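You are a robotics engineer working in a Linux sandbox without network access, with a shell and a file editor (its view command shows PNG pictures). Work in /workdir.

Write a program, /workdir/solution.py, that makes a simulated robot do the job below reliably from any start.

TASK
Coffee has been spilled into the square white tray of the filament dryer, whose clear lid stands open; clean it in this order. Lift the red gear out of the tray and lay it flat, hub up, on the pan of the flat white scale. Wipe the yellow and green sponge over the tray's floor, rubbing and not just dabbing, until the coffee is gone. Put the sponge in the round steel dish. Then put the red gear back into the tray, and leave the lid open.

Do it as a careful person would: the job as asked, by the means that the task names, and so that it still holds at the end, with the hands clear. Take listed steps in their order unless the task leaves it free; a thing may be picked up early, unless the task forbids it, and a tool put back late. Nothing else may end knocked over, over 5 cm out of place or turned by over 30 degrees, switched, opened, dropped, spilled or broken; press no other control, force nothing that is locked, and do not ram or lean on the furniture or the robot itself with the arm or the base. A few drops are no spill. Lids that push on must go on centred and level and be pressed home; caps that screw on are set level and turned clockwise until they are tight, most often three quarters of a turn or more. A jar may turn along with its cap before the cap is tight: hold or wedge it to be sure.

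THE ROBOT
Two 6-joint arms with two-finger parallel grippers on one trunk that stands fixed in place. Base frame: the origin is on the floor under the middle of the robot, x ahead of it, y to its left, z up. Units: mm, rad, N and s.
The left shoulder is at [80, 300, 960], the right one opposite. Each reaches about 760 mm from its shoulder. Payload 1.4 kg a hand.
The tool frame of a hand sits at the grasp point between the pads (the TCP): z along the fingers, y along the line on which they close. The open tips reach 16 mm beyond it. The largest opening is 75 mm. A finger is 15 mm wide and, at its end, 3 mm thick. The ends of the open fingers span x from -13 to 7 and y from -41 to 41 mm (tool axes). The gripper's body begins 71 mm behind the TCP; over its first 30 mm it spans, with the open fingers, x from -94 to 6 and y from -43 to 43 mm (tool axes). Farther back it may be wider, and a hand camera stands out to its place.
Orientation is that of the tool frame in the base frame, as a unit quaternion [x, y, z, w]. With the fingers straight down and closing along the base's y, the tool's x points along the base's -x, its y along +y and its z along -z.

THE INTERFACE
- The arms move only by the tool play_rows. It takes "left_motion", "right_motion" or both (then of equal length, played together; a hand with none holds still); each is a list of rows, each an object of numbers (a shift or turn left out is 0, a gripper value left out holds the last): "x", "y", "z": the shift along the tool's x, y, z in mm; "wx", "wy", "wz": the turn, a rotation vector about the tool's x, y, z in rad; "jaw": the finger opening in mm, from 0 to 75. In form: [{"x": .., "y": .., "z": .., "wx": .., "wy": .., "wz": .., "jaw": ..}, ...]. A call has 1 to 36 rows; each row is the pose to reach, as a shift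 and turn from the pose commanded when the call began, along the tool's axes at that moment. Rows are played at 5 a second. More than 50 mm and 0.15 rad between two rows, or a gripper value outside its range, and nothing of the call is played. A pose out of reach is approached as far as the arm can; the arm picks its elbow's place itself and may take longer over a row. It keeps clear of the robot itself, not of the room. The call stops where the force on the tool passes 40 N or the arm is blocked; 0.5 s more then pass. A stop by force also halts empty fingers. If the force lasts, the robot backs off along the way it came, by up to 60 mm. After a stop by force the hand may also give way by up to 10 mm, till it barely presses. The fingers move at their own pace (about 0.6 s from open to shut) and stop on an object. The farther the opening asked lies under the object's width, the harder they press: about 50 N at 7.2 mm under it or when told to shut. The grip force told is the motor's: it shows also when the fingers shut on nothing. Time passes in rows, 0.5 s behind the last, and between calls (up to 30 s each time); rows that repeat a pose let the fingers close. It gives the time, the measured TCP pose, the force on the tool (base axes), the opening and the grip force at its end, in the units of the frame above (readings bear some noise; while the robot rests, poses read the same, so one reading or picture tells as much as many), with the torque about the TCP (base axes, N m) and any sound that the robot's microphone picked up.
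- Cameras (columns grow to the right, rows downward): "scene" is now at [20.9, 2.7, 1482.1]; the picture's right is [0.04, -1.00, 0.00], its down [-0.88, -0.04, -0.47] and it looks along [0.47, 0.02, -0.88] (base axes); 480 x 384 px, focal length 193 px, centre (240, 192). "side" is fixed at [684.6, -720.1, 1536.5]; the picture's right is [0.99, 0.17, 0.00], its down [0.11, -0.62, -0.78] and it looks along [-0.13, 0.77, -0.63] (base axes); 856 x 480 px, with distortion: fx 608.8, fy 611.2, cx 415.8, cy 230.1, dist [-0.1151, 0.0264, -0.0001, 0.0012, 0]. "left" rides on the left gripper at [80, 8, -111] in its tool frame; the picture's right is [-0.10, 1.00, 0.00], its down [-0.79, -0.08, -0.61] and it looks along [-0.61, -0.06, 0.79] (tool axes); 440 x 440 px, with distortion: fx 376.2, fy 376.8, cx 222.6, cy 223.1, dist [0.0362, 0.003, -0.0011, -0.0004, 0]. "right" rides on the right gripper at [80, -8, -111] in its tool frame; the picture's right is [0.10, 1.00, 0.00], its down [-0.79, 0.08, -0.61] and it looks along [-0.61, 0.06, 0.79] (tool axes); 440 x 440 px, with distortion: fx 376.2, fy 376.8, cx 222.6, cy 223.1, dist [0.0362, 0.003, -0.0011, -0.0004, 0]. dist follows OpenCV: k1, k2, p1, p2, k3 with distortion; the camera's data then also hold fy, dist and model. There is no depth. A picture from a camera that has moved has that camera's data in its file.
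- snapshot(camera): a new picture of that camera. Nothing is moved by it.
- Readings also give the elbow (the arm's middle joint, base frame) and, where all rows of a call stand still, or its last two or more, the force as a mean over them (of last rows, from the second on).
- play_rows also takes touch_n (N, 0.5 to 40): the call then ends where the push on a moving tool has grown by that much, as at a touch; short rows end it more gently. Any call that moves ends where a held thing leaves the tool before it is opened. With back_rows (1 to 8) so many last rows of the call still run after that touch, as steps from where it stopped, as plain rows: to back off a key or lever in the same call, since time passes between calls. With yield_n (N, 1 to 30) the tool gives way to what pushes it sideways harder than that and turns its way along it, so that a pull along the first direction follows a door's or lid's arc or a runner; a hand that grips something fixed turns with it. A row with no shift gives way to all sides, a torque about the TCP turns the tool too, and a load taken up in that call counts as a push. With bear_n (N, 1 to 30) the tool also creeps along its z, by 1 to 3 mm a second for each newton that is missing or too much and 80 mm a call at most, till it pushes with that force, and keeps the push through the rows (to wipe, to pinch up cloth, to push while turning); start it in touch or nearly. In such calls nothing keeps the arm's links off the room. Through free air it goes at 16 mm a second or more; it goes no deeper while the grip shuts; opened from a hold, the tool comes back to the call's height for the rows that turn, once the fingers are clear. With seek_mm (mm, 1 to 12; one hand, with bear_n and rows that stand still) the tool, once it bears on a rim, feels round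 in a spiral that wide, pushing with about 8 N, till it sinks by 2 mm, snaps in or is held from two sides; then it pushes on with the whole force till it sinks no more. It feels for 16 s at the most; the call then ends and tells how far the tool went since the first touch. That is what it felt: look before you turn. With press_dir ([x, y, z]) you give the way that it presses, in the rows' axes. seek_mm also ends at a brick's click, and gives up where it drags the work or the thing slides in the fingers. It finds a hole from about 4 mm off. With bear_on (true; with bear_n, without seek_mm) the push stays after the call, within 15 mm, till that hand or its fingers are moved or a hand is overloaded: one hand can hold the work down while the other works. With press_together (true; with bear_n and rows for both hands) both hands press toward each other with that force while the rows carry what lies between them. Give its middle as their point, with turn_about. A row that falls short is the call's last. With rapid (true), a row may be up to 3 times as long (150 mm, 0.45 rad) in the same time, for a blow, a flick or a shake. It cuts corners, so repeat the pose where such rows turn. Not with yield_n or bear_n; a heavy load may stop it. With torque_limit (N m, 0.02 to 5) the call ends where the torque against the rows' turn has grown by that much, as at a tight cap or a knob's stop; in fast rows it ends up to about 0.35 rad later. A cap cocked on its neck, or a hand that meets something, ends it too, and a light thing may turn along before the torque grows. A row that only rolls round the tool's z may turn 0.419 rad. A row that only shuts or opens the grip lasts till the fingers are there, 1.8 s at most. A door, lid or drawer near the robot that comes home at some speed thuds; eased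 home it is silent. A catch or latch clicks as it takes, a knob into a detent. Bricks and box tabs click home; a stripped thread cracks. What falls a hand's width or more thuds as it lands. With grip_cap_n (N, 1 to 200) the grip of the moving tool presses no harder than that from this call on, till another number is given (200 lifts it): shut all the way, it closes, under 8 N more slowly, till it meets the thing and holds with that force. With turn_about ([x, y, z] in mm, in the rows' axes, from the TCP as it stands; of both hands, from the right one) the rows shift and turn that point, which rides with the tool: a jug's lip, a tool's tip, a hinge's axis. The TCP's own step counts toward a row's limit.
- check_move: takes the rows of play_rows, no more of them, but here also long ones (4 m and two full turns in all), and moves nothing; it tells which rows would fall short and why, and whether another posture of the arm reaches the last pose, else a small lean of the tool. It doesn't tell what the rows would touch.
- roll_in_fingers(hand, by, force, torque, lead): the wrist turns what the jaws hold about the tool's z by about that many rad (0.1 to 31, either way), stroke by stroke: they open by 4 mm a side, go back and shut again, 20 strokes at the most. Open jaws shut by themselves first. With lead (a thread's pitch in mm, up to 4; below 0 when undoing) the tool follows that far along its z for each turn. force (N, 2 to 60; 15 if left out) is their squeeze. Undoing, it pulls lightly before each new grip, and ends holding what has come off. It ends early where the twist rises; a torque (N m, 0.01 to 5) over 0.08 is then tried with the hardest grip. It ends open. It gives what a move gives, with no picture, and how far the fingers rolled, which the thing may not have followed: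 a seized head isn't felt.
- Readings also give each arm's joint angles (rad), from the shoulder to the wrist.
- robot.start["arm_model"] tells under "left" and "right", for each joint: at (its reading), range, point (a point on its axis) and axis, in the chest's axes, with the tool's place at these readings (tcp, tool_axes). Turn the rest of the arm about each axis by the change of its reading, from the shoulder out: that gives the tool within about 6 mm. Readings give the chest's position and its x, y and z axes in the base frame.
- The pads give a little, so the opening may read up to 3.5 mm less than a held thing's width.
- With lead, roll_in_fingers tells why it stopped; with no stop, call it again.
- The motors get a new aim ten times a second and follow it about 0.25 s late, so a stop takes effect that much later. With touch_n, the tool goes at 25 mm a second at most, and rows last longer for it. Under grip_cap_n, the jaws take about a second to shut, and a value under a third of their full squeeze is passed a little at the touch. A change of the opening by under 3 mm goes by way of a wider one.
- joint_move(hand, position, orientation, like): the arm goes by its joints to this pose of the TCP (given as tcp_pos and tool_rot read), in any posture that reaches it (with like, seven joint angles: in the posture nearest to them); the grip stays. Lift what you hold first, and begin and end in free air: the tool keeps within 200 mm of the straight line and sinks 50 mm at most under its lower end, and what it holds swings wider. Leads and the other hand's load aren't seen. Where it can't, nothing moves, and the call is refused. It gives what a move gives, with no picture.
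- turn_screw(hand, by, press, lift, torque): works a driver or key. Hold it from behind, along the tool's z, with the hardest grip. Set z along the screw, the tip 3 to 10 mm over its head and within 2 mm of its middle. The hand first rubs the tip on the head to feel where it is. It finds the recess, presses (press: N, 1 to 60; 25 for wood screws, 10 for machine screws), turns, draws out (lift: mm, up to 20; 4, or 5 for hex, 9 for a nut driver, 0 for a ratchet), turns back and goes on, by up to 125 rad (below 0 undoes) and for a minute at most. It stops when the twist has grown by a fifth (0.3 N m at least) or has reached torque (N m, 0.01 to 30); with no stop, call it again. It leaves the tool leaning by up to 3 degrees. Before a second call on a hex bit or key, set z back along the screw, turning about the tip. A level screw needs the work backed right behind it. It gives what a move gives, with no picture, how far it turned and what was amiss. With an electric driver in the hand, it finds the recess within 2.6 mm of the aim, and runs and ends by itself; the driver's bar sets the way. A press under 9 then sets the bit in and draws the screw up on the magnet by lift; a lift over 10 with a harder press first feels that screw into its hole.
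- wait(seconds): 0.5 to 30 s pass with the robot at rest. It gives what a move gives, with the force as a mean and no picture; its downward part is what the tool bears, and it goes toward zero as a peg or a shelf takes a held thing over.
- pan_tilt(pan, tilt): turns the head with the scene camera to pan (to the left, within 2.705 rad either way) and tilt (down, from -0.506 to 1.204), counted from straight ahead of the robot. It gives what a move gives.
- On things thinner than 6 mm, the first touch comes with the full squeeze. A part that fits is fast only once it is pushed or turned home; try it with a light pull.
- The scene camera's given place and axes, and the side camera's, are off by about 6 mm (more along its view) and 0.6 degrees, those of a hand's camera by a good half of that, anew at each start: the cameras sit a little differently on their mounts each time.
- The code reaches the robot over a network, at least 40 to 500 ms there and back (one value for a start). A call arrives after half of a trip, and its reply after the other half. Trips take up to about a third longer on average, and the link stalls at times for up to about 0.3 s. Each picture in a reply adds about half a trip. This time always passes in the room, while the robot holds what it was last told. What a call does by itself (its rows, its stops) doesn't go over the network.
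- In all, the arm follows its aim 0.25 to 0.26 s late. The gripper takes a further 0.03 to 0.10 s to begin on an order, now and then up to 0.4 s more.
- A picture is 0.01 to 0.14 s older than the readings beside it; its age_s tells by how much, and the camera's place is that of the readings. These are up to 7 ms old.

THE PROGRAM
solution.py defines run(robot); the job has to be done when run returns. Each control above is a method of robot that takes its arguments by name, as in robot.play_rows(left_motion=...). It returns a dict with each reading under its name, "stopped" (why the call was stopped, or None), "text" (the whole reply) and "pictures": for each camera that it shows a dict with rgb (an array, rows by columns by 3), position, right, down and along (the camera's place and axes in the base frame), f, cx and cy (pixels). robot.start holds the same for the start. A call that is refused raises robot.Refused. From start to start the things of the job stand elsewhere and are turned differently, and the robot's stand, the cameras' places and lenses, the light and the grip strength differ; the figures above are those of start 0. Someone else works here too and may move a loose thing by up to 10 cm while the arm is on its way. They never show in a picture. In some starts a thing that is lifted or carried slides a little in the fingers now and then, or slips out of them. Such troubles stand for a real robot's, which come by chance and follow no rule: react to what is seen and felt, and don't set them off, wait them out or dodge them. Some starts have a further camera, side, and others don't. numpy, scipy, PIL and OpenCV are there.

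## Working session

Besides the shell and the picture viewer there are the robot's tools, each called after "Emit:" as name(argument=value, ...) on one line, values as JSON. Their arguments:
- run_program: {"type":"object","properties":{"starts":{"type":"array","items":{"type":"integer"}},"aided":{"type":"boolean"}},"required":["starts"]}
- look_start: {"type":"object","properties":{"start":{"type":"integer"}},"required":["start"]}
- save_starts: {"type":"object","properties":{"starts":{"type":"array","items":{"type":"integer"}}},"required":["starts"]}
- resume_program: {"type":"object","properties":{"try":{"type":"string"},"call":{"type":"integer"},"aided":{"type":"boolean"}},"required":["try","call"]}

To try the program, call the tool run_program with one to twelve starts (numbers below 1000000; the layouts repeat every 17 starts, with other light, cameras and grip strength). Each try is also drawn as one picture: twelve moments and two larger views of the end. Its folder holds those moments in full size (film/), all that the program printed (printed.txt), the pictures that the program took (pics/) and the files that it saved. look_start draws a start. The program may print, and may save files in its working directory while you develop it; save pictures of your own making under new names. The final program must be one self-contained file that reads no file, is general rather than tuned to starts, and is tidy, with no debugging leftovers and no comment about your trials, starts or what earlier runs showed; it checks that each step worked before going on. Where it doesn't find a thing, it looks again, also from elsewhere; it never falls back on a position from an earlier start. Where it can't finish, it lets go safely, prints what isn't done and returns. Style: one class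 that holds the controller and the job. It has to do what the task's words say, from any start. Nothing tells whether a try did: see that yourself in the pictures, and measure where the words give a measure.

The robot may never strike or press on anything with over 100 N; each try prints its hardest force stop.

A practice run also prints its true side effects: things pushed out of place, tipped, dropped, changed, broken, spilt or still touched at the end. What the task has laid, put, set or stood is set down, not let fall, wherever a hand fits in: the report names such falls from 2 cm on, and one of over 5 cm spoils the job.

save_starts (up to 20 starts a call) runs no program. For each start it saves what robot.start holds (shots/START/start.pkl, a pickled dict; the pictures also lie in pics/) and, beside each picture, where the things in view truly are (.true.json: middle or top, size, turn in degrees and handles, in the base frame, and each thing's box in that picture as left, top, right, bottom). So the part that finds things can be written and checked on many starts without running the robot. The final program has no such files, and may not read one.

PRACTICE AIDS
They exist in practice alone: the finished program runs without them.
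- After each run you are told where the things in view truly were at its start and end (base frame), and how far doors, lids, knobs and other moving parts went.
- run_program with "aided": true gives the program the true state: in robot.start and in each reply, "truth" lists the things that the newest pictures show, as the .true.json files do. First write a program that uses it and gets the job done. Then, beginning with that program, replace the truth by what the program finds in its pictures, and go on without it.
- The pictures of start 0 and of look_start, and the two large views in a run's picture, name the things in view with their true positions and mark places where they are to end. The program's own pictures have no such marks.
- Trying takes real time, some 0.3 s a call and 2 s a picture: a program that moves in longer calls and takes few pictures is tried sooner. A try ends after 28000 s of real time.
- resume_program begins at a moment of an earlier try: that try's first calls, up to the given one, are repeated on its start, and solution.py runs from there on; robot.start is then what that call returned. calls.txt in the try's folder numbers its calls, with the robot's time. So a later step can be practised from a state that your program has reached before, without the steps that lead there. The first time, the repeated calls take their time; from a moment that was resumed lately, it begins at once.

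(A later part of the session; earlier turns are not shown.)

```bash
cd /workdir && wc -l src/main.py && cat src/main.py | sed -n 1,420p
```

```text
1099 src/main.py
"""Clean spilt coffee out of the filament dryer's tray with two arms.

The left hand moves the gear, the right hand works the sponge. The head camera
lays out the bench; each hand then measures its own pose error on the tray and
steers by its own camera. Units: mm, N, and degrees for headings and tilts.
"""
from types import SimpleNamespace

import cv2
import numpy as np
from scipy.spatial.transform import Rotation

UP = np.array([0.0, 0.0, 1.0])

# Heights over the room's floor.
BENCH = 760.0
TRAY_FLOOR, TRAY_RIM = BENCH + 49.0, BENCH + 85.3
PAN = BENCH + 18.0
DISH_FLOOR, DISH_RIM = BENCH + 12.0, BENCH + 42.0

# Sizes of the things.
TRAY_INNER, TRAY_OUTER, SLOT_PITCH = 90.5, 94.2, 10.55
GEAR_RADIUS, GEAR_DISC, HUB_RADIUS, HUB_TOP = 29.4, 10.0, 8.0, 18.0
SPONGE = np.array([95.0, 63.3, 32.0])

# The robot. Joints, in rad: swing, lift, the elbow's bend, the wrist's pitch, yaw and roll.
SHOULDER = {"left": np.array([60.0, 300.0, 0.0]), "right": np.array([60.0, -300.0, 0.0])}
LINKS, WRIST_TO_TOOL = np.array([264.0, 252.2, 74.0]), np.array([43.7, 0.0, 166.4])
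TOOL_ON_WRIST = np.array([[0.0, 0.0, 1.0], [0.0, 1.0, 0.0], [-1.0, 0.0, 0.0]])
JOINT_LIMITS = np.array([[-2.5, -3.0, 0.4, -1.22, -1.48, -2.0], [2.5, 0.44, 2.7, 1.72, 1.48, 2.0]])
EASY_BEND = 0.55
FRICTION = np.array([3.4, 15.5, 7.5, 5.5, 6.0, 5.0]) / 1000
STIFFNESS = np.array([62.0, 80.0, 80.0, 10.0, 10.0, 10.0])
PARK = {"left": np.array([290.0, 320.0, 960.0]), "right": np.array([320.0, -340.0, 950.0])}
HEAD_POSES = ((0.0, 0.95), (-0.25, 0.85), (0.25, 1.05))
OPEN, HUB_JAW = 75.0, 36.0
HUB_GRIP, SPONGE_GRIP, WIPING_FORCE = 35.0, 11.0, 5.0
FINGERTIP = np.array([[5.0, 0.0, 16.0], [-3.0, 0.0, 16.0]])
# Points on the hand in the tool's axes; a finger's are counted from its pad.
FINGER = np.vstack([np.linspace([5, 2, 16], [6, 11, -35], 6), np.linspace([6, 11, -35], [6, 24, -60], 4),
                    np.linspace([-3, 2, 16], [-45, 5, -35], 6), np.linspace([-45, 5, -35], [-70, 24, -60], 4)])
BODY = np.array([[x, y, z] for x in (-94, -44, 6) for y in (-43, 0, 43) for z in (-71, -101, -140)]
                + [[x, y, z] for x in (30, 55, 77, 105) for y in (-22, 22) for z in (-107, -135)], float)
TRAVEL = TRAY_RIM + 45.0
ATTEMPTS = 7

STEP, LINE, END = 0, 1, 2


def turn(vector):
    return Rotation.from_rotvec(vector).as_matrix()


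def turn_of(matrix):
    return Rotation.from_matrix(matrix).as_rotvec()


def yawed(angle):
    return turn(np.radians(angle) * UP)


def ahead(angle):
    return yawed(angle)[:, 0]


def bearing(vector):
    return np.degrees(np.arctan2(vector[1], vector[0]))


def at_height(point, z):
    return np.array([point[0], point[1], z], float)


def apart(a, b):
    return np.linalg.norm(np.asarray(a)[..., :2] - np.asarray(b)[..., :2], axis=-1)


def arc(radius, z, angles):
    a = np.radians(angles)
    return np.c_[radius * np.cos(a), radius * np.sin(a), np.full(len(a), z)]


def ring(radius, z, count=72):
    return arc(radius, z, np.arange(count) * 360 / count)


def grid(half, step):
    line = np.arange(-half, half + step / 2, step)
    return np.stack(np.meshgrid(line, line), -1).reshape(-1, 2)


def patch(centre, half, step):
    return np.pad(grid(half, step) + centre[:2], ((0, 0), (0, 1)))


def posture(heading, tilt, bank=0.0):
    """Tool axes with the fingers down, leant out by tilt toward heading."""
    lean = Rotation.from_euler("ZXY", [heading, bank, -tilt], degrees=True)
    return lean.as_matrix() @ np.diag([-1.0, 1.0, -1.0])


class TrayCleaner:
    """The controller of both arms and the job."""

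    def __init__(self, robot):
        self.robot = robot
        self.state = robot.start
        self.offset = {hand: np.zeros(3) for hand in PARK}
        self.twist = {hand: np.eye(3) for hand in PARK}
        self.mount = {hand: np.zeros(3) for hand in PARK}
        self.backdrops = {hand: [] for hand in PARK}
        self.head = None
        self.held = {hand: None for hand in PARK}
        self.aim, self.drag, self.trim = {}, {}, {}
        self.take_aim()
        self.tray = self.tray_yaw = self.pan = self.pan_yaw = self.dish = None
        self.gear = self.home = self.sponge = None

    # ---------------------------------------------------------------- motion

    def call(self, name, **arguments):
        reply = getattr(self.robot, name)(**arguments)
        if "left_tcp_pos" in reply:
            self.state = reply
            if reply["stopped"]:
                self.take_aim()
        return reply

    def take_aim(self):
        """At the start and after a stop, both arms are commanded to where they are."""
        for hand in PARK:
            self.aim[hand], self.drag[hand], self.trim[hand] = self.reading(hand), np.zeros(6), np.zeros(3)

    def reading(self, hand):
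        return (np.array(self.state[hand + "_tcp_pos"], float),
                Rotation.from_quat(self.state[hand + "_tool_rot"]).as_matrix())

    def pose(self, hand):
        """Where the tool is: the reading plus the error measured on the tray."""
        place, axes = self.reading(hand)
        return place + self.offset[hand], axes @ self.twist[hand]

    def joints(self, hand, place, axes):
        """The joint angles that bring the tool to this pose."""
        axes = axes @ self.twist[hand].T
        wrist = (place - self.offset[hand] - axes @ WRIST_TO_TOOL
                 - SHOULDER[hand] - self.state["chest position"])
        local = yawed(-bearing(wrist)) @ axes @ TOOL_ON_WRIST.T
        dip = np.arctan2(-local[2, 0], local[0, 0])
        upper, fore, link = LINKS
        out, down = np.hypot(*wrist[:2]) - 20 - link * np.cos(dip), -wrist[2] - link * np.sin(dip)
        bend = np.arccos(np.clip((out ** 2 + down ** 2 - upper ** 2 - fore ** 2) / (2 * upper * fore), -1, 1))
        lift = np.arctan2(down, out) - np.arctan2(fore * np.sin(bend), upper + fore * np.cos(bend))
        return np.array([np.radians(bearing(wrist)), lift, bend, dip - lift - bend,
                         np.arcsin(local[1, 0]), np.arctan2(-local[1, 2], local[1, 1])])

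    def reading_at(self, hand, joints):
        """The pose that the tool reads at these joint angles."""
        swing, dips = turn(joints[0] * UP), np.cumsum(joints[1:4])
        axes = swing @ Rotation.from_euler("YZX", [dips[2], *joints[4:]]).as_matrix() @ TOOL_ON_WRIST
        wrist = swing @ [20 + LINKS @ np.cos(dips), 0, -LINKS @ np.sin(dips)]
        return SHOULDER[hand] + self.state["chest position"] + wrist + axes @ WRIST_TO_TOOL, axes

    def give(self, hand, joints, force):
        """How far the soft joints give where the tool pushes with this force."""
        levers = np.array([self.reading_at(hand, joints + step)[0] for step in np.eye(6) / 1000])
        return (levers - self.reading_at(hand, joints)[0]) @ force / STIFFNESS

    def ease(self, hand, place, axes):
        """The elbow's bend in this pose, or 0 where the arm can't take it."""
        joints = self.joints(hand, place, axes)
        return joints[2] * np.all((JOINT_LIMITS[0] < joints) & (joints < JOINT_LIMITS[1]))

    def leant(self, hand, place, axes, bend=0.0):
        """These axes, leant outward by as much as it takes to reach the place with this bend."""
        hinge = ahead(bearing(place - SHOULDER[hand]) - 90)
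        leans = (turn(angle * hinge) @ axes for angle in np.arange(0, 0.6, 0.01))
        return next((lean for lean in leans if self.ease(hand, place, lean) > bend), axes)

    def least_tilt(self, hand, places, heading, start=0):
        """The most upright lean from start on with which all places are reached with ease."""
        return next((tilt for tilt in range(start, 72)
                     if min(self.ease(hand, p, posture(heading, tilt)) for p in places) > EASY_BEND), 72)

    def clearance(self, place, axes, jaw):
        """The least gap between the hand and the dryer, its lid, the dish or the bench."""
        finger = FINGER + [0, jaw / 2, 0]
        points = np.vstack([finger, finger * [1, -1, 1], BODY]) @ axes.T + place
        x, y = self.in_tray(points)[:, :2].T
        z = points[:, 2]
        outside = np.hypot(np.maximum(abs(x) - TRAY_OUTER, 0), np.maximum(abs(y) - TRAY_OUTER, 0))
        inside = np.maximum(TRAY_INNER - np.maximum(abs(x), abs(y)), 0)
        walls = np.hypot(outside + inside, np.maximum(z - TRAY_RIM, 0))
        lid = np.hypot(np.maximum(98 + 0.27 * np.maximum(z - TRAY_RIM, 0) - y, 0),
                       np.maximum(abs(x) - TRAY_OUTER, 0))
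        dish = np.hypot(np.maximum(abs(apart(points, self.dish) - 71) - 4, 0), np.maximum(z - DISH_RIM, 0))
        return min(walls.min(), lid.min(), dish.min(), z[-len(BODY):].min() - BENCH)

    def best_pose(self, hand, options, jaw):
        """Of (cost, place, axes, ...) the cheapest that is in reach with room for the hand."""
        best, least = None, np.inf
        for option in sorted(options, key=lambda option: option[0]):
            cost, place, axes = option[:3]
            if cost >= least:
                break
            bend = self.ease(hand, place, axes)
            if bend:
                gap = self.clearance(place, axes, jaw)
                cost += 3 * max(9 - gap, 0) + 40 * max(EASY_BEND - bend, 0)
                if gap > 2 and cost < least:
                    best, least = option, cost
        return best

    def send(self, hand, aims, jaw):
        """Command these poses in turn. False if the call was stopped."""
        origin, frame = self.aim[hand]
        rows, last = [], np.zeros(6)
        for place, axes in aims:
            change = np.r_[(place - origin) @ frame, turn_of(frame.T @ axes)] - last
            count = int(max(np.linalg.norm(change[:3]) / 48, np.linalg.norm(change[3:]) / 0.14)) + 1
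            rows += [last + change * (k + 1) / count for k in range(count)]
            last = rows[-1]
        rows = [dict(zip(("x", "y", "z", "wx", "wy", "wz"), map(float, row))) for row in rows]
        if jaw is not None:
            rows[0]["jaw"] = float(jaw)
        self.aim[hand] = aims[-1]
        return not self.call("play_rows", **{hand + "_motion": rows})["stopped"]

    def play(self, hand, place, axes, jaw=None, step=35.0, push=None):
        """Go straight to a pose, leading each joint by its friction and by what the tool is to push."""
        origin, frame = self.pose(hand)
        shift, spin = place - origin, turn_of(axes @ frame.T)
        count = int(max(np.linalg.norm(shift) / step, np.linalg.norm(spin) / 0.13)) + 1

        def joints_at(share):
            point = origin + share * shift + self.trim[hand]
            return self.joints(hand, point, self.leant(hand, point, turn(share * spin) @ frame))

        joints, aims = joints_at(0), []
        for share in np.r_[0.3, np.arange(1, count) + 0.05, count - 0.25, count] / count:
            before, joints = joints, joints_at(share)
            self.drag[hand] = np.clip(self.drag[hand] + 12 * (joints - before), -FRICTION, FRICTION)
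            lead = self.drag[hand] + (0 if push is None else self.give(hand, joints, push))
            aims.append(self.reading_at(hand, joints + lead))
        return self.send(hand, aims + aims[-1:], jaw)

    def move(self, hand, place, axes, within=(8, 8, 8), tries=4, **options):
        """Go through free air till a pose is met within (ahead, aside, up). False if held back."""
        level, axes = yawed(bearing(axes[:, 1]) - 90), self.leant(hand, place, axes, EASY_BEND - 0.05)
        for _ in range(tries):
            if not self.play(hand, place, axes, **options):
                return False
            miss = place - self.pose(hand)[0]
            if np.linalg.norm(miss) > 20:
                return False
            self.trim[hand] = np.clip(self.trim[hand] + 0.6 * miss, -8, 8)
            if np.all(np.abs(miss @ level) < within):
                break
        return True

    def touch_down(self, hand, place, axes, depths):
        """Aim deeper and deeper under this pose till the tool stops following."""
        for depth in depths:
            if not self.play(hand, place - depth * UP, axes, step=8):
                return False
            if self.pose(hand)[0][2] - place[2] + depth > 6:
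                break
        return True

    def grip(self, hand, jaw, **options):
        self.call("play_rows", **{hand + "_motion": [{"jaw": float(jaw)}] * 3}, **options)
        return self.state[hand + "_opening"]

    def rise(self, hand, height, axes=None):
        place, now = self.pose(hand)
        return place[2] > height - 6 or self.move(
            hand, at_height(place, height), now if axes is None else axes, within=(15, 15, 7), step=20)

    def park(self, hand):
        for _ in range(3):
            if np.linalg.norm(self.reading(hand)[0] - PARK[hand]) > 30 and self.rise(hand, TRAVEL):
                self.move(hand, PARK[hand] + self.offset[hand], posture(0, 0), within=(17, 17, 17), step=45)

    # --------------------------------------------------------------- cameras

    def look(self, camera):
        picture = self.call("snapshot", camera=camera)["pictures"][camera]
        axes = turn(turn_of(np.array([picture[k] for k in ("right", "down", "along")]).T))
        place = np.array(picture["position"], float)
        if camera in PARK:
            tcp, tool = self.reading(camera)
            error = tool @ self.twist[camera] @ tool.T
            place = tcp + self.offset[camera] + error @ (place + axes @ self.mount[camera] - tcp)
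            axes = error @ axes
        rgb = np.asarray(picture["rgb"], np.float32)
        hsv = cv2.cvtColor(cv2.GaussianBlur(rgb, (0, 0), 0.6) / 255, cv2.COLOR_RGB2HSV)
        log = np.log(rgb + 10)
        return SimpleNamespace(
            camera=camera, place=place, axes=axes,
            focal=np.array([picture["f"], picture.get("fy", picture["f"])], float),
            centre=np.array([picture["cx"], picture["cy"]], float) - 0.5,
            dist=np.array(picture.get("dist", np.zeros(5)), float),
            hue=hsv[..., 0], saturation=hsv[..., 1], value=hsv[..., 2],
            light=log[..., :2].mean(2), warmth=log[..., 0] - log[..., 2], yellow=log[..., 1] - log[..., 2])

    def overview(self, number=0):
        """A picture from the head, in one of its poses."""
        if self.head != number:
            self.call("pan_tilt", pan=HEAD_POSES[number][0], tilt=HEAD_POSES[number][1])
            self.call("wait", seconds=0.5)
            self.head = number
        return self.look("scene")

    @staticmethod
    def project(view, points):
        local = (points - view.place) @ view.axes
        depth = np.maximum(local[..., 2], 1.0)
        x, y = local[..., 0] / depth, local[..., 1] / depth
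        k1, k2, p1, p2 = view.dist[:4]
        r2 = np.minimum(x * x + y * y, 2.0)
        gain = 1 + k1 * r2 + k2 * r2 * r2
        bent = np.stack([x * gain + 2 * p1 * x * y + p2 * (r2 + 2 * x * x),
                         y * gain + p1 * (r2 + 2 * y * y) + 2 * p2 * x * y], -1)
        return bent * view.focal + view.centre

    @staticmethod
    def sights(view, pixels):
        """Lines of sight in the camera's axes, at unit depth."""
        bent = (np.array(pixels, float).reshape(-1, 1, 2) - view.centre) / view.focal
        flat = cv2.undistortPoints(bent, np.eye(3), view.dist)[:, 0]
        return np.c_[flat, np.ones(len(flat))]

    def on_level(self, view, pixels, z):
        rays = self.sights(view, pixels) @ view.axes.T
        return view.place + rays * ((z - view.place[2]) / np.minimum(rays[:, 2:], -0.01))

    @staticmethod
    def sample(image, pixels):
        flat = np.asarray(pixels, np.float32).reshape(-1, 2)
        table = np.pad(flat, ((0, -len(flat) % 1024), (0, 0))).reshape(-1, 1024, 2)
        values = cv2.remap(image, table, None, cv2.INTER_LINEAR, borderMode=cv2.BORDER_REPLICATE)
        return values.reshape(-1, *image.shape[2:])[:len(flat)].reshape(
            *np.shape(pixels)[:-1], *image.shape[2:])

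    @staticmethod
    def coloured(view, low, high, saturation):
        return (((view.hue - low) % 360 < high - low) & (view.saturation > saturation)
                & (view.value > 0.08))

    def red(self, view):
        return self.coloured(view, -25, 14, 0.45)

    def spongy(self, view):
        return self.coloured(view, 41, 81, 0.36) | self.coloured(view, 80, 168, 0.24)

    @staticmethod
    def blobs(mask, least):
        count, labels, stats, _ = cv2.connectedComponentsWithStats(mask.astype(np.uint8))
        return [labels == k for k in range(1, count) if stats[k, cv2.CC_STAT_AREA] >= least]

    def unhidden(self, view):
        """1 where a hand camera's picture isn't taken up by the dark gripper."""
        dark = (view.value < 0.45 * np.percentile(view.value, 92)) & (view.saturation < 0.35)
        dark = (dark & ~self.spongy(view)).astype(np.uint8)
        dark = cv2.morphologyEx(dark, cv2.MORPH_OPEN, np.ones((7, 7), np.uint8))
        dark[[0, -1]] = dark[:, [0, -1]] = 1
        return 1 - cv2.dilate(dark, np.ones((7, 7), np.uint8)).astype(np.float32)

    # ---------------------------------------------- the bench, from the head

    def contrast(self, view, image, pairs, centres, yaw, level, seen=None):
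        """For each centre, how well the pairs' first points outshine their second."""
        pixels = self.project(view, (pairs @ yawed(yaw).T)[:, None] + centres[:, None])
        bright, dark = self.sample(image, pixels)
        weight = np.ones(bright.shape) if seen is None else self.sample(seen, pixels).min(0)
        return ((weight * np.tanh((bright - dark) / level)).sum(1)
                / np.maximum(weight.sum(1), 0.7 * weight.shape[1]))

    def match_box(self, view, half, top, centres, yaws):
        """Centre, yaw and score of a white box's outline against the bluish bench."""
        def pairs(yaw, gap):
            sides = []
            for k in range(4):
                edge = np.c_[np.full(8, half[k % 2]), np.linspace(-0.85, 0.85, 8) * half[1 - k % 2]]
                far = ahead(yaw + 90 * k) @ (centres.mean(0) - view.place) > 0
                edge = np.c_[edge, np.full(8, top if far else BENCH + 8)] @ yawed(90 * k).T
                sides.append([edge - gap * ahead(90 * k), edge + gap * ahead(90 * k)])
            return np.concatenate(sides, 1)

        stages = ((cv2.GaussianBlur(view.warmth, (0, 0), 1.2), 11, 0.04), (view.warmth, 4, 0.08))
        for image, gap, level in stages:
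            scores = np.array([self.contrast(view, image, pairs(yaw, gap), centres, yaw, level)
                               for yaw in yaws])
            row, column = np.unravel_index(scores.argmax(), scores.shape)
            centre, yaw = centres[column], yaws[row]
            centres, yaws = patch(centre, 16, 2), yaw + np.arange(-8, 8.5, 1.0)
        return centre, yaw, scores.max()

    def spots(self, view, mask, level, height, area, radius):
        """Where things of this colour, middle height and size in the picture lie on a level within reach."""
        found = []
        for blob in self.blobs(mask, 8):
            points = self.on_level(view, np.argwhere(blob)[:, ::-1], level + height)
            middle = points.mean(0)
            sight = middle - view.place
            pixel = (sight @ view.axes[:, 2]) ** 3 / view.focal.prod() / abs(sight[2])
            in_reach = min(apart(middle, base) for base in SHOULDER.values()) < 790 and middle[0] > 150
            if 0.45 < len(points) * pixel / area < 1.9 and apart(points, middle).max() < radius and in_reach:
                found.append(at_height(middle, level))
        return found

    def spot_gears(self, view, level):
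        return self.spots(view, self.red(view), level, 7, np.pi * GEAR_RADIUS ** 2, 1.7 * GEAR_RADIUS)

    def spot_sponges(self, view, level):
        return self.spots(view, self.spongy(view), level, SPONGE[2] / 2, 1.1 * SPONGE[0] * SPONGE[1], SPONGE[0])

    def spot_tray(self, view):
        """The tray around the gear, with its y axis toward the bluish lid."""
        fits = [self.match_box(view, (95, 95), TRAY_RIM, patch(gear, 90, 10), np.arange(0, 90, 10))
```

```bash
cd /workdir && sed -n 420,760p src/main.py
```

```text
        fits = [self.match_box(view, (95, 95), TRAY_RIM, patch(gear, 90, 10), np.arange(0, 90, 10))
                for gear in self.spot_gears(view, TRAY_FLOOR)]
        centre, yaw, score = max(fits, key=lambda fit: fit[2], default=(None, 0, 0))
        if score < 0.45:
            return None
        lid = np.array([[x, 98 + 0.27 * z, TRAY_RIM + z] for x in (-60, 0, 60) for z in (50, 140)])

        def warmth(angle):
            return np.median(self.sample(view.warmth, self.project(view, lid @ yawed(angle).T + centre)))

        return at_height(centre, TRAY_FLOOR), min(yaw + np.arange(-180, 180, 90), key=warmth)

    def beside_tray(self, half, step):
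        centres = patch(self.tray, half, step)
        return centres[(np.abs(self.in_tray(centres))[:, :2].max(1) > 155) & (centres[:, 0] > 200)]

    def spot_pan(self, view):
        """The middle of the scale's pan, and the heading from the display to it."""
        centre, yaw, score = self.match_box(view, (85, 110), PAN, self.beside_tray(380, 12),
                                            np.arange(0, 180, 12))
        if score < 0.38:
            return None
        strip = np.array([[y, x, PAN] for x in range(-64, 65, 4) for y in range(-96, -67, 4)])

        def likelihood(angle):
            if self.pan_yaw is not None:
                return ahead(angle) @ ahead(self.pan_yaw)
            return self.sample(view.light, self.project(view, strip @ yawed(angle).T + centre)).std()

        heading = max(yaw + 90, yaw - 90, key=likelihood)
        return at_height(centre + 18 * ahead(heading), PAN), heading

    def spot_dish(self, view):
        """The dish: an even grey floor inside a dark wall with a bright far rim."""
        def pairs(gap):
            floor, side, far = (np.r_[a:b:10, -a:-b:-10] for a, b in ((25, 176), (45, 116), (5, 26)))
            return np.array([np.vstack([arc(58 - s * gap, DISH_FLOOR, floor),
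                                        arc(72 + s * gap, DISH_RIM, side),
                                        arc(58 + s * 10, DISH_RIM, far)]) for s in (1, -1)])

        seen = np.ones_like(view.light)
        dryer = np.vstack([arc(139, z, self.tray_yaw + np.arange(45, 360, 90)) for z in (BENCH, TRAY_RIM)])
        corners = self.project(view, dryer + at_height(self.tray, 0)).round().astype(np.int32)
        cv2.fillConvexPoly(seen, cv2.convexHull(corners), 0)
        image = view.light - 1.5 * view.warmth
        centres = self.beside_tray(420, 6)
        centres = centres[apart(centres, SHOULDER["right"]) < 850]
        soft = cv2.GaussianBlur(image, (0, 0), 0.8)
        scores = np.max([self.contrast(view, soft, pairs(8), centres, yaw, 0.15, seen)
                         for yaw in (-25, -10)], 0)
        inside = np.vstack([ring(radius, DISH_FLOOR, 12) for radius in (12, 28, 44)])
        floor = self.sample(view.light, self.project(view, inside + centres[:, None]))
        around = ring(160, BENCH, 40) + at_height(self.tray, 0)
        bench = np.median(self.sample(view.light, self.project(view, around)))
        grey = np.median(floor, 1)
        scores -= 3 * np.maximum(np.abs(floor - grey[:, None]).mean(1) - 0.065, 0)
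        scores -= 1.5 * np.maximum(np.abs(grey - bench + 0.28) - 0.14, 0)
        if scores.max() < 0.38:
            return None
        best = centres[scores.argmax()]
        centres = patch(best, 12, 1.5)
        fine = self.contrast(view, image, pairs(5), centres, bearing(best - view.place), 0.3, seen)
        return at_height(centres[fine.argmax()], DISH_FLOOR)

    def find(self, name, spot):
        """Look from each pose of the head till spot finds the thing."""
        for number in range(len(HEAD_POSES)):
            found = spot(self.overview(number))
            if found is not None:
                return found
        raise RuntimeError(f"the {name} is not to be seen")

    def in_tray(self, points):
        return (points - self.tray) @ yawed(self.tray_yaw)

    def from_tray(self, x, y, z=0.0):
        return self.tray + yawed(self.tray_yaw) @ [x, y, z]

    def in_sight(self, view, points):
        """Which points are not hidden by the walls of the tray that they lie in."""
        over = points + (view.place - points) * (TRAY_RIM - points[:, 2:]) / (view.place[2] - points[:, 2:])
        inside, clear = (np.abs(self.in_tray(p))[:, :2].max(1) < TRAY_INNER - 3 for p in (points, over))
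        return ~inside | (clear & (view.place[2] > TRAY_RIM))

    # ------------------------------------------ measuring with a hand camera

    def calibrate_mount(self, view):
        """Find how the camera sits on the hand, from where the open fingertips show against all backdrops."""
        hand = view.camera
        self.backdrops[hand].append(cv2.GaussianBlur(view.light, (0, 0), 0.8))
        image = np.mean(self.backdrops[hand], 0)
        tcp, tool = self.pose(hand)
        outline = np.vstack([np.linspace([6.5, 2.25, 15], [6.5, 6.3, -8], 10),
                             np.linspace([-4.9, 0, 14], [-23, 0, -8], 10), [[6.5, 1.7, 13.7]] * 4])
        outline[:, 1] += self.state[hand + "_opening"] / 2
        outward = np.repeat([[0, 1, 0], [0, -1, 0], [1, 0, 1]], [10, 10, 4], 0)
        points, outward = (np.vstack([part, part * [1, -1, 1]]) @ tool.T for part in (outline, outward))
        points += tcp
        normal = self.project(view, points + outward) - self.project(view, points)
        normal *= 2 / np.linalg.norm(normal, axis=1, keepdims=True)
        mount = np.zeros(3)
        for half, step, deep in ((9, 0.5, np.arange(-13.5, 14, 1.5)), (0.6, 0.15, np.arange(-1.5, 1.6, 0.5))):
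            trials = mount + np.array([[x, y, z] for x, y in grid(half, step) for z in deep])
            pixels = self.project(view, points - ((trials - self.mount[hand]) @ view.axes.T)[:, None])
            rise = self.sample(image, pixels + normal) - self.sample(image, pixels - normal)
            mount = trials[np.argmax(np.tanh(rise / 1.2).mean(1) - 0.0003 * (trials ** 2).sum(1))]
        view.place = view.place + view.axes @ (mount - self.mount[hand])
        self.mount[hand] = mount

    @staticmethod
    def tray_edges(eye):
        """The tray's edges that an eye sees: rows of point, direction and kind."""
        def line(a, b, spacing, kind):
            length = np.linalg.norm(np.subtract(b, a))
            points = np.linspace(a, b, int(length / spacing))
            return np.c_[points, np.tile(np.r_[np.subtract(b, a) / length, kind], (len(points), 1))]

        rim = TRAY_RIM - TRAY_FLOOR
        rows = []
        for x in (np.arange(14) - 6.5) * SLOT_PITCH:
            rows += [line([x, -59, 0], [x, 59, 0], 13, LINE),
                     [[x, 70 * end, 0, 0, end, 0, END] for end in (-1, 1, -1, 1)]]
        floor = np.vstack(rows)
        over = floor[:, :3] + (eye - floor[:, :3]) * rim / eye[2]
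        rows = [floor[np.abs(over[:, :2]).max(1) < TRAY_INNER - 2]]
        for side in map(yawed, (0, 90, 180, 270)):
            rows.append(line(side @ [TRAY_INNER, 79, rim], side @ [TRAY_INNER, -79, rim], 5.8, STEP))
            if eye @ side[:, 0] < TRAY_OUTER:
                rows.append(line(side @ [TRAY_OUTER, -79, rim], side @ [TRAY_OUTER, 79, rim], 5.8, STEP))
        return np.vstack(rows)

    def place_edges(self, view, axes, origin):
        """The tray's edges for this pose: points, pixels, normals, and which are lines."""
        edges = self.tray_edges((view.place - origin) @ axes)
        points = edges[:, :3] @ axes.T + origin
        pixels = self.project(view, points)
        along = self.project(view, points + edges[:, 3:6] @ axes.T) - pixels
        along /= np.linalg.norm(along, axis=1, keepdims=True) + 1e-9
        normals = np.where(edges[:, 6:] == END, along, along[:, ::-1] * [1, -1])
        return points, pixels, normals, edges[:, 6] == LINE

    @staticmethod
    def edge_maps(view, free, sigma):
        soft = cv2.GaussianBlur(view.light, (0, 0), sigma)
        gy, gx = np.gradient(soft)
        curve = [cv2.Sobel(soft, -1, 2, 0, ksize=1), 2 * np.gradient(gx, axis=0),
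                 cv2.Sobel(soft, -1, 0, 2, ksize=1)]
        return np.dstack([gx, gy]) * sigma * free[..., None], np.dstack(curve) * sigma ** 2 * free[..., None]

    def edge_strength(self, maps, pixels, normals, lines):
        nx, ny = normals.T
        step = np.einsum("nkc,nc->nk", self.sample(maps[0], pixels), normals)
        ridge = np.einsum("nkc,nc->nk", self.sample(maps[1], pixels), np.c_[nx * nx, nx * ny, ny * ny])
        return np.where(lines[:, None], ridge, step) / 0.02

    def snap_tray(self, view, maps, free, axes, origin, spans):
        """Draw a pose of the tray onto the picture's edges: (merit, share hit, axes, origin)."""
        level, pivot = yawed(self.tray_yaw), self.pose(view.camera)[0]
        spread = np.repeat([0.05, 12.0], 3)
        for span in spans:
            placed = self.place_edges(view, axes, origin)
            shown = self.sample(free, placed[1]) > 0.9
            if shown.sum() < 60:
                return -1e3, 0.0, axes, origin
            points, pixels, normals, lines = (part[shown] for part in placed)
            steps = np.linspace(-span, span, min(4 * span, 30) + 1)
            strength = self.edge_strength(maps, pixels[:, None] + steps[:, None] * normals[:, None],
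                                          normals, lines)
            before, middle, after = strength[:, :-2], strength[:, 1:-1], strength[:, 2:]
            peaks = ((middle >= before) & (middle > after)) * np.tanh(middle / 3)
            best = (peaks * np.exp(-(steps[1:-1] / span) ** 2)).argmax(1)
            peak, a, b, c = (m[np.arange(len(best)), best] for m in (peaks, before, middle, after))
            weight = (peak > 0.11) * np.tanh(b / 1.5)
            miss = steps[best + 1] + (steps[1] - steps[0]) / 2 * np.clip(
                (a - c) / np.minimum(a - 2 * b + c, -1e-9), -1, 1)
            slope = ((self.project(view, points + 0.1 * np.eye(3)[:, None]) - pixels) * normals).sum(2).T * 10
            about = origin + axes @ level.T @ (pivot - self.tray)
            jacobian = np.c_[np.cross(points - about, slope), slope]
            pull = np.r_[turn_of(level @ axes.T), pivot - about]
            change = np.zeros(6)
            for _ in range(4):
                left = (miss - jacobian @ change) / max(1, span / 2)
                trust = weight / (1 + left ** 2) ** 2 / max(1, span / 4) ** 2
                change = np.linalg.solve(jacobian.T * trust @ jacobian + np.diag(spread ** -2),
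                                         jacobian.T @ (trust * miss) + pull / spread ** 2)
            axes = turn(change[:3]) @ axes
            origin = about + change[3:] + turn(change[:3]) @ (origin - about)
        hit = weight * np.exp(-((miss - jacobian @ change) / 1.2) ** 2)
        return (hit - 0.3).sum() - 0.5 * np.sum((pull / spread) ** 2), hit.mean(), axes, origin

    def fit_tray(self, view):
        """The pose in which a hand camera sees the tray: (share of edges hit, axes, origin)."""
        free = self.unhidden(view)
        coarse, fine = self.edge_maps(view, free, 2.2), self.edge_maps(view, free, 1.3)
        shifts, sight = grid(84, 3), self.tray - view.place
        starts = [(yawed(self.tray_yaw), self.tray)]
        for roll, farther in grid(0.06, 0.06):
            axes = turn(roll * sight / np.linalg.norm(sight)) @ yawed(self.tray_yaw)
            origin = self.tray + farther * sight
            _, pixels, normals, lines = (part[::2] for part in self.place_edges(view, axes, origin))
            strength = np.tanh(self.edge_strength(coarse, pixels[:, None] + shifts, normals, lines) / 2)
            score = np.maximum(strength[~lines], 0).sum(0) + 0.5 * np.abs(strength[lines]).sum(0)
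            table = score.reshape(int(np.sqrt(len(score))), -1).astype(np.float32)
            peaks = np.flatnonzero(table >= cv2.dilate(table, np.ones((3, 3), np.uint8)))
            for shift in shifts[peaks[np.argsort(-score[peaks])[:4]]]:
                depth = (origin - view.place) @ view.axes[:, 2]
                starts.append((axes, origin + view.axes[:, :2] @ (shift * depth / view.focal)))
        fits = []
        for _ in range(3):
            fits += [self.snap_tray(view, fine, free, *start, (16, 16, 12, 8, 5, 3, 2)) for start in starts]
            axes, origin = max(fits, key=lambda fit: fit[0])[2:]
            starts = [(axes, origin + SLOT_PITCH * axes @ ahead(a)) for a in (0, 90, 180, 270)]
        return self.snap_tray(view, fine, free, axes, origin, (3, 2, 2))[1:]

    def register(self, hand, heading, aim):
        """Measure on the tray by how much the hand's readings are off."""
        for back, height in ((80, 135), (105, 150), (60, 120), (90, 170)):
            place = at_height(aim - back * ahead(heading), TRAY_FLOOR + height)
            tilt = self.least_tilt(hand, [place], heading, 5)
            self.move(hand, place, posture(heading, tilt), within=(15, 15, 15), jaw=OPEN, step=45)
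            view = self.look(hand)
            self.calibrate_mount(view)
            share, axes, origin = self.fit_tray(view)
            if share > 0.58:
                tcp, tool = self.pose(hand)
                error = yawed(self.tray_yaw) @ axes.T
                self.offset[hand] += self.tray + error @ (tcp - origin) - tcp
                self.twist[hand] = self.reading(hand)[1].T @ error @ tool
                view.place = self.tray + error @ (view.place - origin)
                view.axes = error @ view.axes
                return view
        raise RuntimeError(f"the {hand} hand's camera does not make out the tray")

    def fit_outline(self, view, blob, shape, axes, origin, spread):
        """Fit a convex shape to a blob's outline: (axes, origin, share of the outline met)."""
        contours = cv2.findContours(blob.astype(np.uint8), cv2.RETR_EXTERNAL, cv2.CHAIN_APPROX_NONE)[0]
        contour = max(contours, key=len)[:, 0]
        ways = ring(view.focal[0], 0)[:, :2].T
        extent = self.sights(view, contour)[:, :2] @ ways
        column, row = contour[extent.argmax(0)].T
        points = shape @ axes.T + origin
        outermost = points[(self.project(view, points) @ ways).argmax(0)]
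        shown = (self.unhidden(view)[row, column] > 0.5) & self.in_sight(view, outermost)
        if shown.sum() < 20:
            return axes, origin, 0.0
        extent, ways = extent.max(0)[shown] + 0.4, ways[:, shown]
        spread, change = np.array(spread, float), np.zeros(6)

        def miss(x):
            local = (shape @ (turn(x[:3]) @ axes).T + origin + x[3:] - view.place) @ view.axes
            return (local[:, :2] / local[:, 2:] @ ways).max(0) - extent

        for soft in (40, 30, 20, 12, 8, 5, 3, 2, 1.5, 1.2, 1.2):
            now = miss(change)
            jacobian = np.stack([(miss(change + e) - now) / e.sum()
                                 for e in np.diag(np.repeat([1e-4, 0.02], 3))], 1)
            trust = 1 / (1 + (now / np.where(now > 0, soft, 3 * soft)) ** 2) ** 2
            change -= np.linalg.solve(jacobian.T * trust @ jacobian + np.diag(spread ** -2),
                                      jacobian.T @ (trust * now) + change / spread ** 2)
        return turn(change[:3]) @ axes, origin + change[3:], (np.abs(miss(change)) < 2).sum() / 72

    def measure(self, view, mask, shape, guesses, spread):
        """Of the guessed (axes, origin), refined, the best: (axes, origin, share met), or None if none shows."""
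        fits = []
        for axes, origin in guesses:
            middle = origin + axes @ shape.mean(0)
            outline = cv2.convexHull(self.project(view, shape @ axes.T + origin).astype(np.float32))
            for blob in self.blobs(mask, np.clip(0.12 * cv2.contourArea(outline), 150, 2400)):
                shift = self.on_level(view, np.argwhere(blob)[:, ::-1].mean(0), middle[2])[0] - middle
                if np.linalg.norm(shift) < 160:
                    starts = [origin, origin + shift] if np.linalg.norm(shift) > 12 else [origin]
                    fits += [self.fit_outline(view, blob, shape, axes, start, spread) for start in starts]
        return max((fit for fit in fits if fit[2] > 0.25), key=lambda fit: fit[2], default=None)

    def measure_gear(self, view, origin, lean=0.01, height=4.0):
        shape = np.vstack([ring(GEAR_RADIUS, 0), ring(GEAR_RADIUS, GEAR_DISC), ring(HUB_RADIUS, HUB_TOP, 24)])
        return self.measure(view, self.red(view), shape, [(np.eye(3), origin)], [lean, lean, 0.01, 30, 30, height])

    def measure_sponge(self, view, guesses, lean=0.012, height=3.0):
        shape = np.vstack([ring(8, 0, 24) + (SPONGE / 2 - [8, 8, 0]) * [i, j, k]
                           for i in (-1, 1) for j in (-1, 1) for k in (-1, 1)])
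        return self.measure(view, self.spongy(view), shape, guesses, [lean, lean, 0.4, 30, 30, height])

    def coffee(self, view):
        """The points between the floor's dark slots that are tinted brown, in the tray's axes."""
        lands = np.array([[k * SLOT_PITCH + x, y, 0] for k in range(-7, 8) for x in (-1.5, 1.5)
                          for y in range(-78, 79, 2)])
        points = lands @ yawed(self.tray_yaw).T + self.tray
        pixels = self.project(view, points)
        shown = self.in_sight(view, points) & (self.sample(self.unhidden(view), pixels) > 0.9)
        tint = self.sample(cv2.GaussianBlur(view.yellow, (0, 0), 1.2), pixels)
        return lands[shown & (tint > np.median(tint[shown]) + 0.085)]

    # ------------------------------------------------------- handling things

    def level_at(self, point):
        """The height of what a thing lies on at this place."""
        if np.abs(self.in_tray(point)[:2]).max() < TRAY_OUTER:
            return TRAY_FLOOR
        if np.all(np.abs((point - self.pan) @ yawed(self.pan_yaw) + [18, 0, 0])[:2] < (110, 85)):
            return PAN
        return DISH_FLOOR if apart(point, self.dish) < 65 else BENCH

    def nearest(self, name, spots, near):
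        """Find a thing from the head: of its spots on each level, the one that fits the level and lies nearest."""
        def best(view):
            found = [spot for level in (TRAY_FLOOR, PAN, DISH_FLOOR, BENCH) for spot in spots(view, level)
                     if apart(spot, near) < 300]
            return min(found, default=None, key=lambda spot: apart(spot, near) + 5 * abs(self.level_at(spot) - spot[2]))

        return self.find(name, best)

    def holds(self, hand):
        """Whether the hand still has what it took: the gear's hub or the squeezed sponge."""
        least, most = (9, 21) if hand == "left" else (15, 66)
        return self.held[hand] is not None and least < self.state[hand + "_opening"] < most

    def take_hold(self, hand, foot, upright, force):
        """Close the fingers on a thing, and note how its foot and its upright axis sit in them."""
        self.grip(hand, 0, grip_cap_n=force)
        place, axes = self.pose(hand)
        self.held[hand] = SimpleNamespace(place=place, axes=axes, foot=(foot - place) @ axes,
                                          tilt=int(np.degrees(np.arccos(-axes[:, 2] @ upright))))
        return self.holds(hand)

    def carry(self, hand, place, axes):
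        """Take what is held, clear of the tray's rim, to over this pose."""
        height = TRAY_RIM + (22 if hand == "left" else 32) - (axes @ self.held[hand].foot)[2]
        over = at_height(place, height)
        if apart(over, self.pose(hand)[0]) < 10:
            return self.rise(hand, height, axes) and self.holds(hand)
        return (self.rise(hand, height) and self.holds(hand)
                and self.move(hand, over, axes, step=30) and self.holds(hand))

    def set_down(self, hand, place, axes, depths):
        """Lower what is held till it rests. False if it is lost, or meets something too early."""
        return (self.move(hand, place + 16 * UP, axes, within=(4, 4, 8), step=18) and self.holds(hand)
                and self.touch_down(hand, place, axes, depths) and self.holds(hand)
                and self.pose(hand)[0][2] < place[2] + 20)

    def let_go(self, hand):
```

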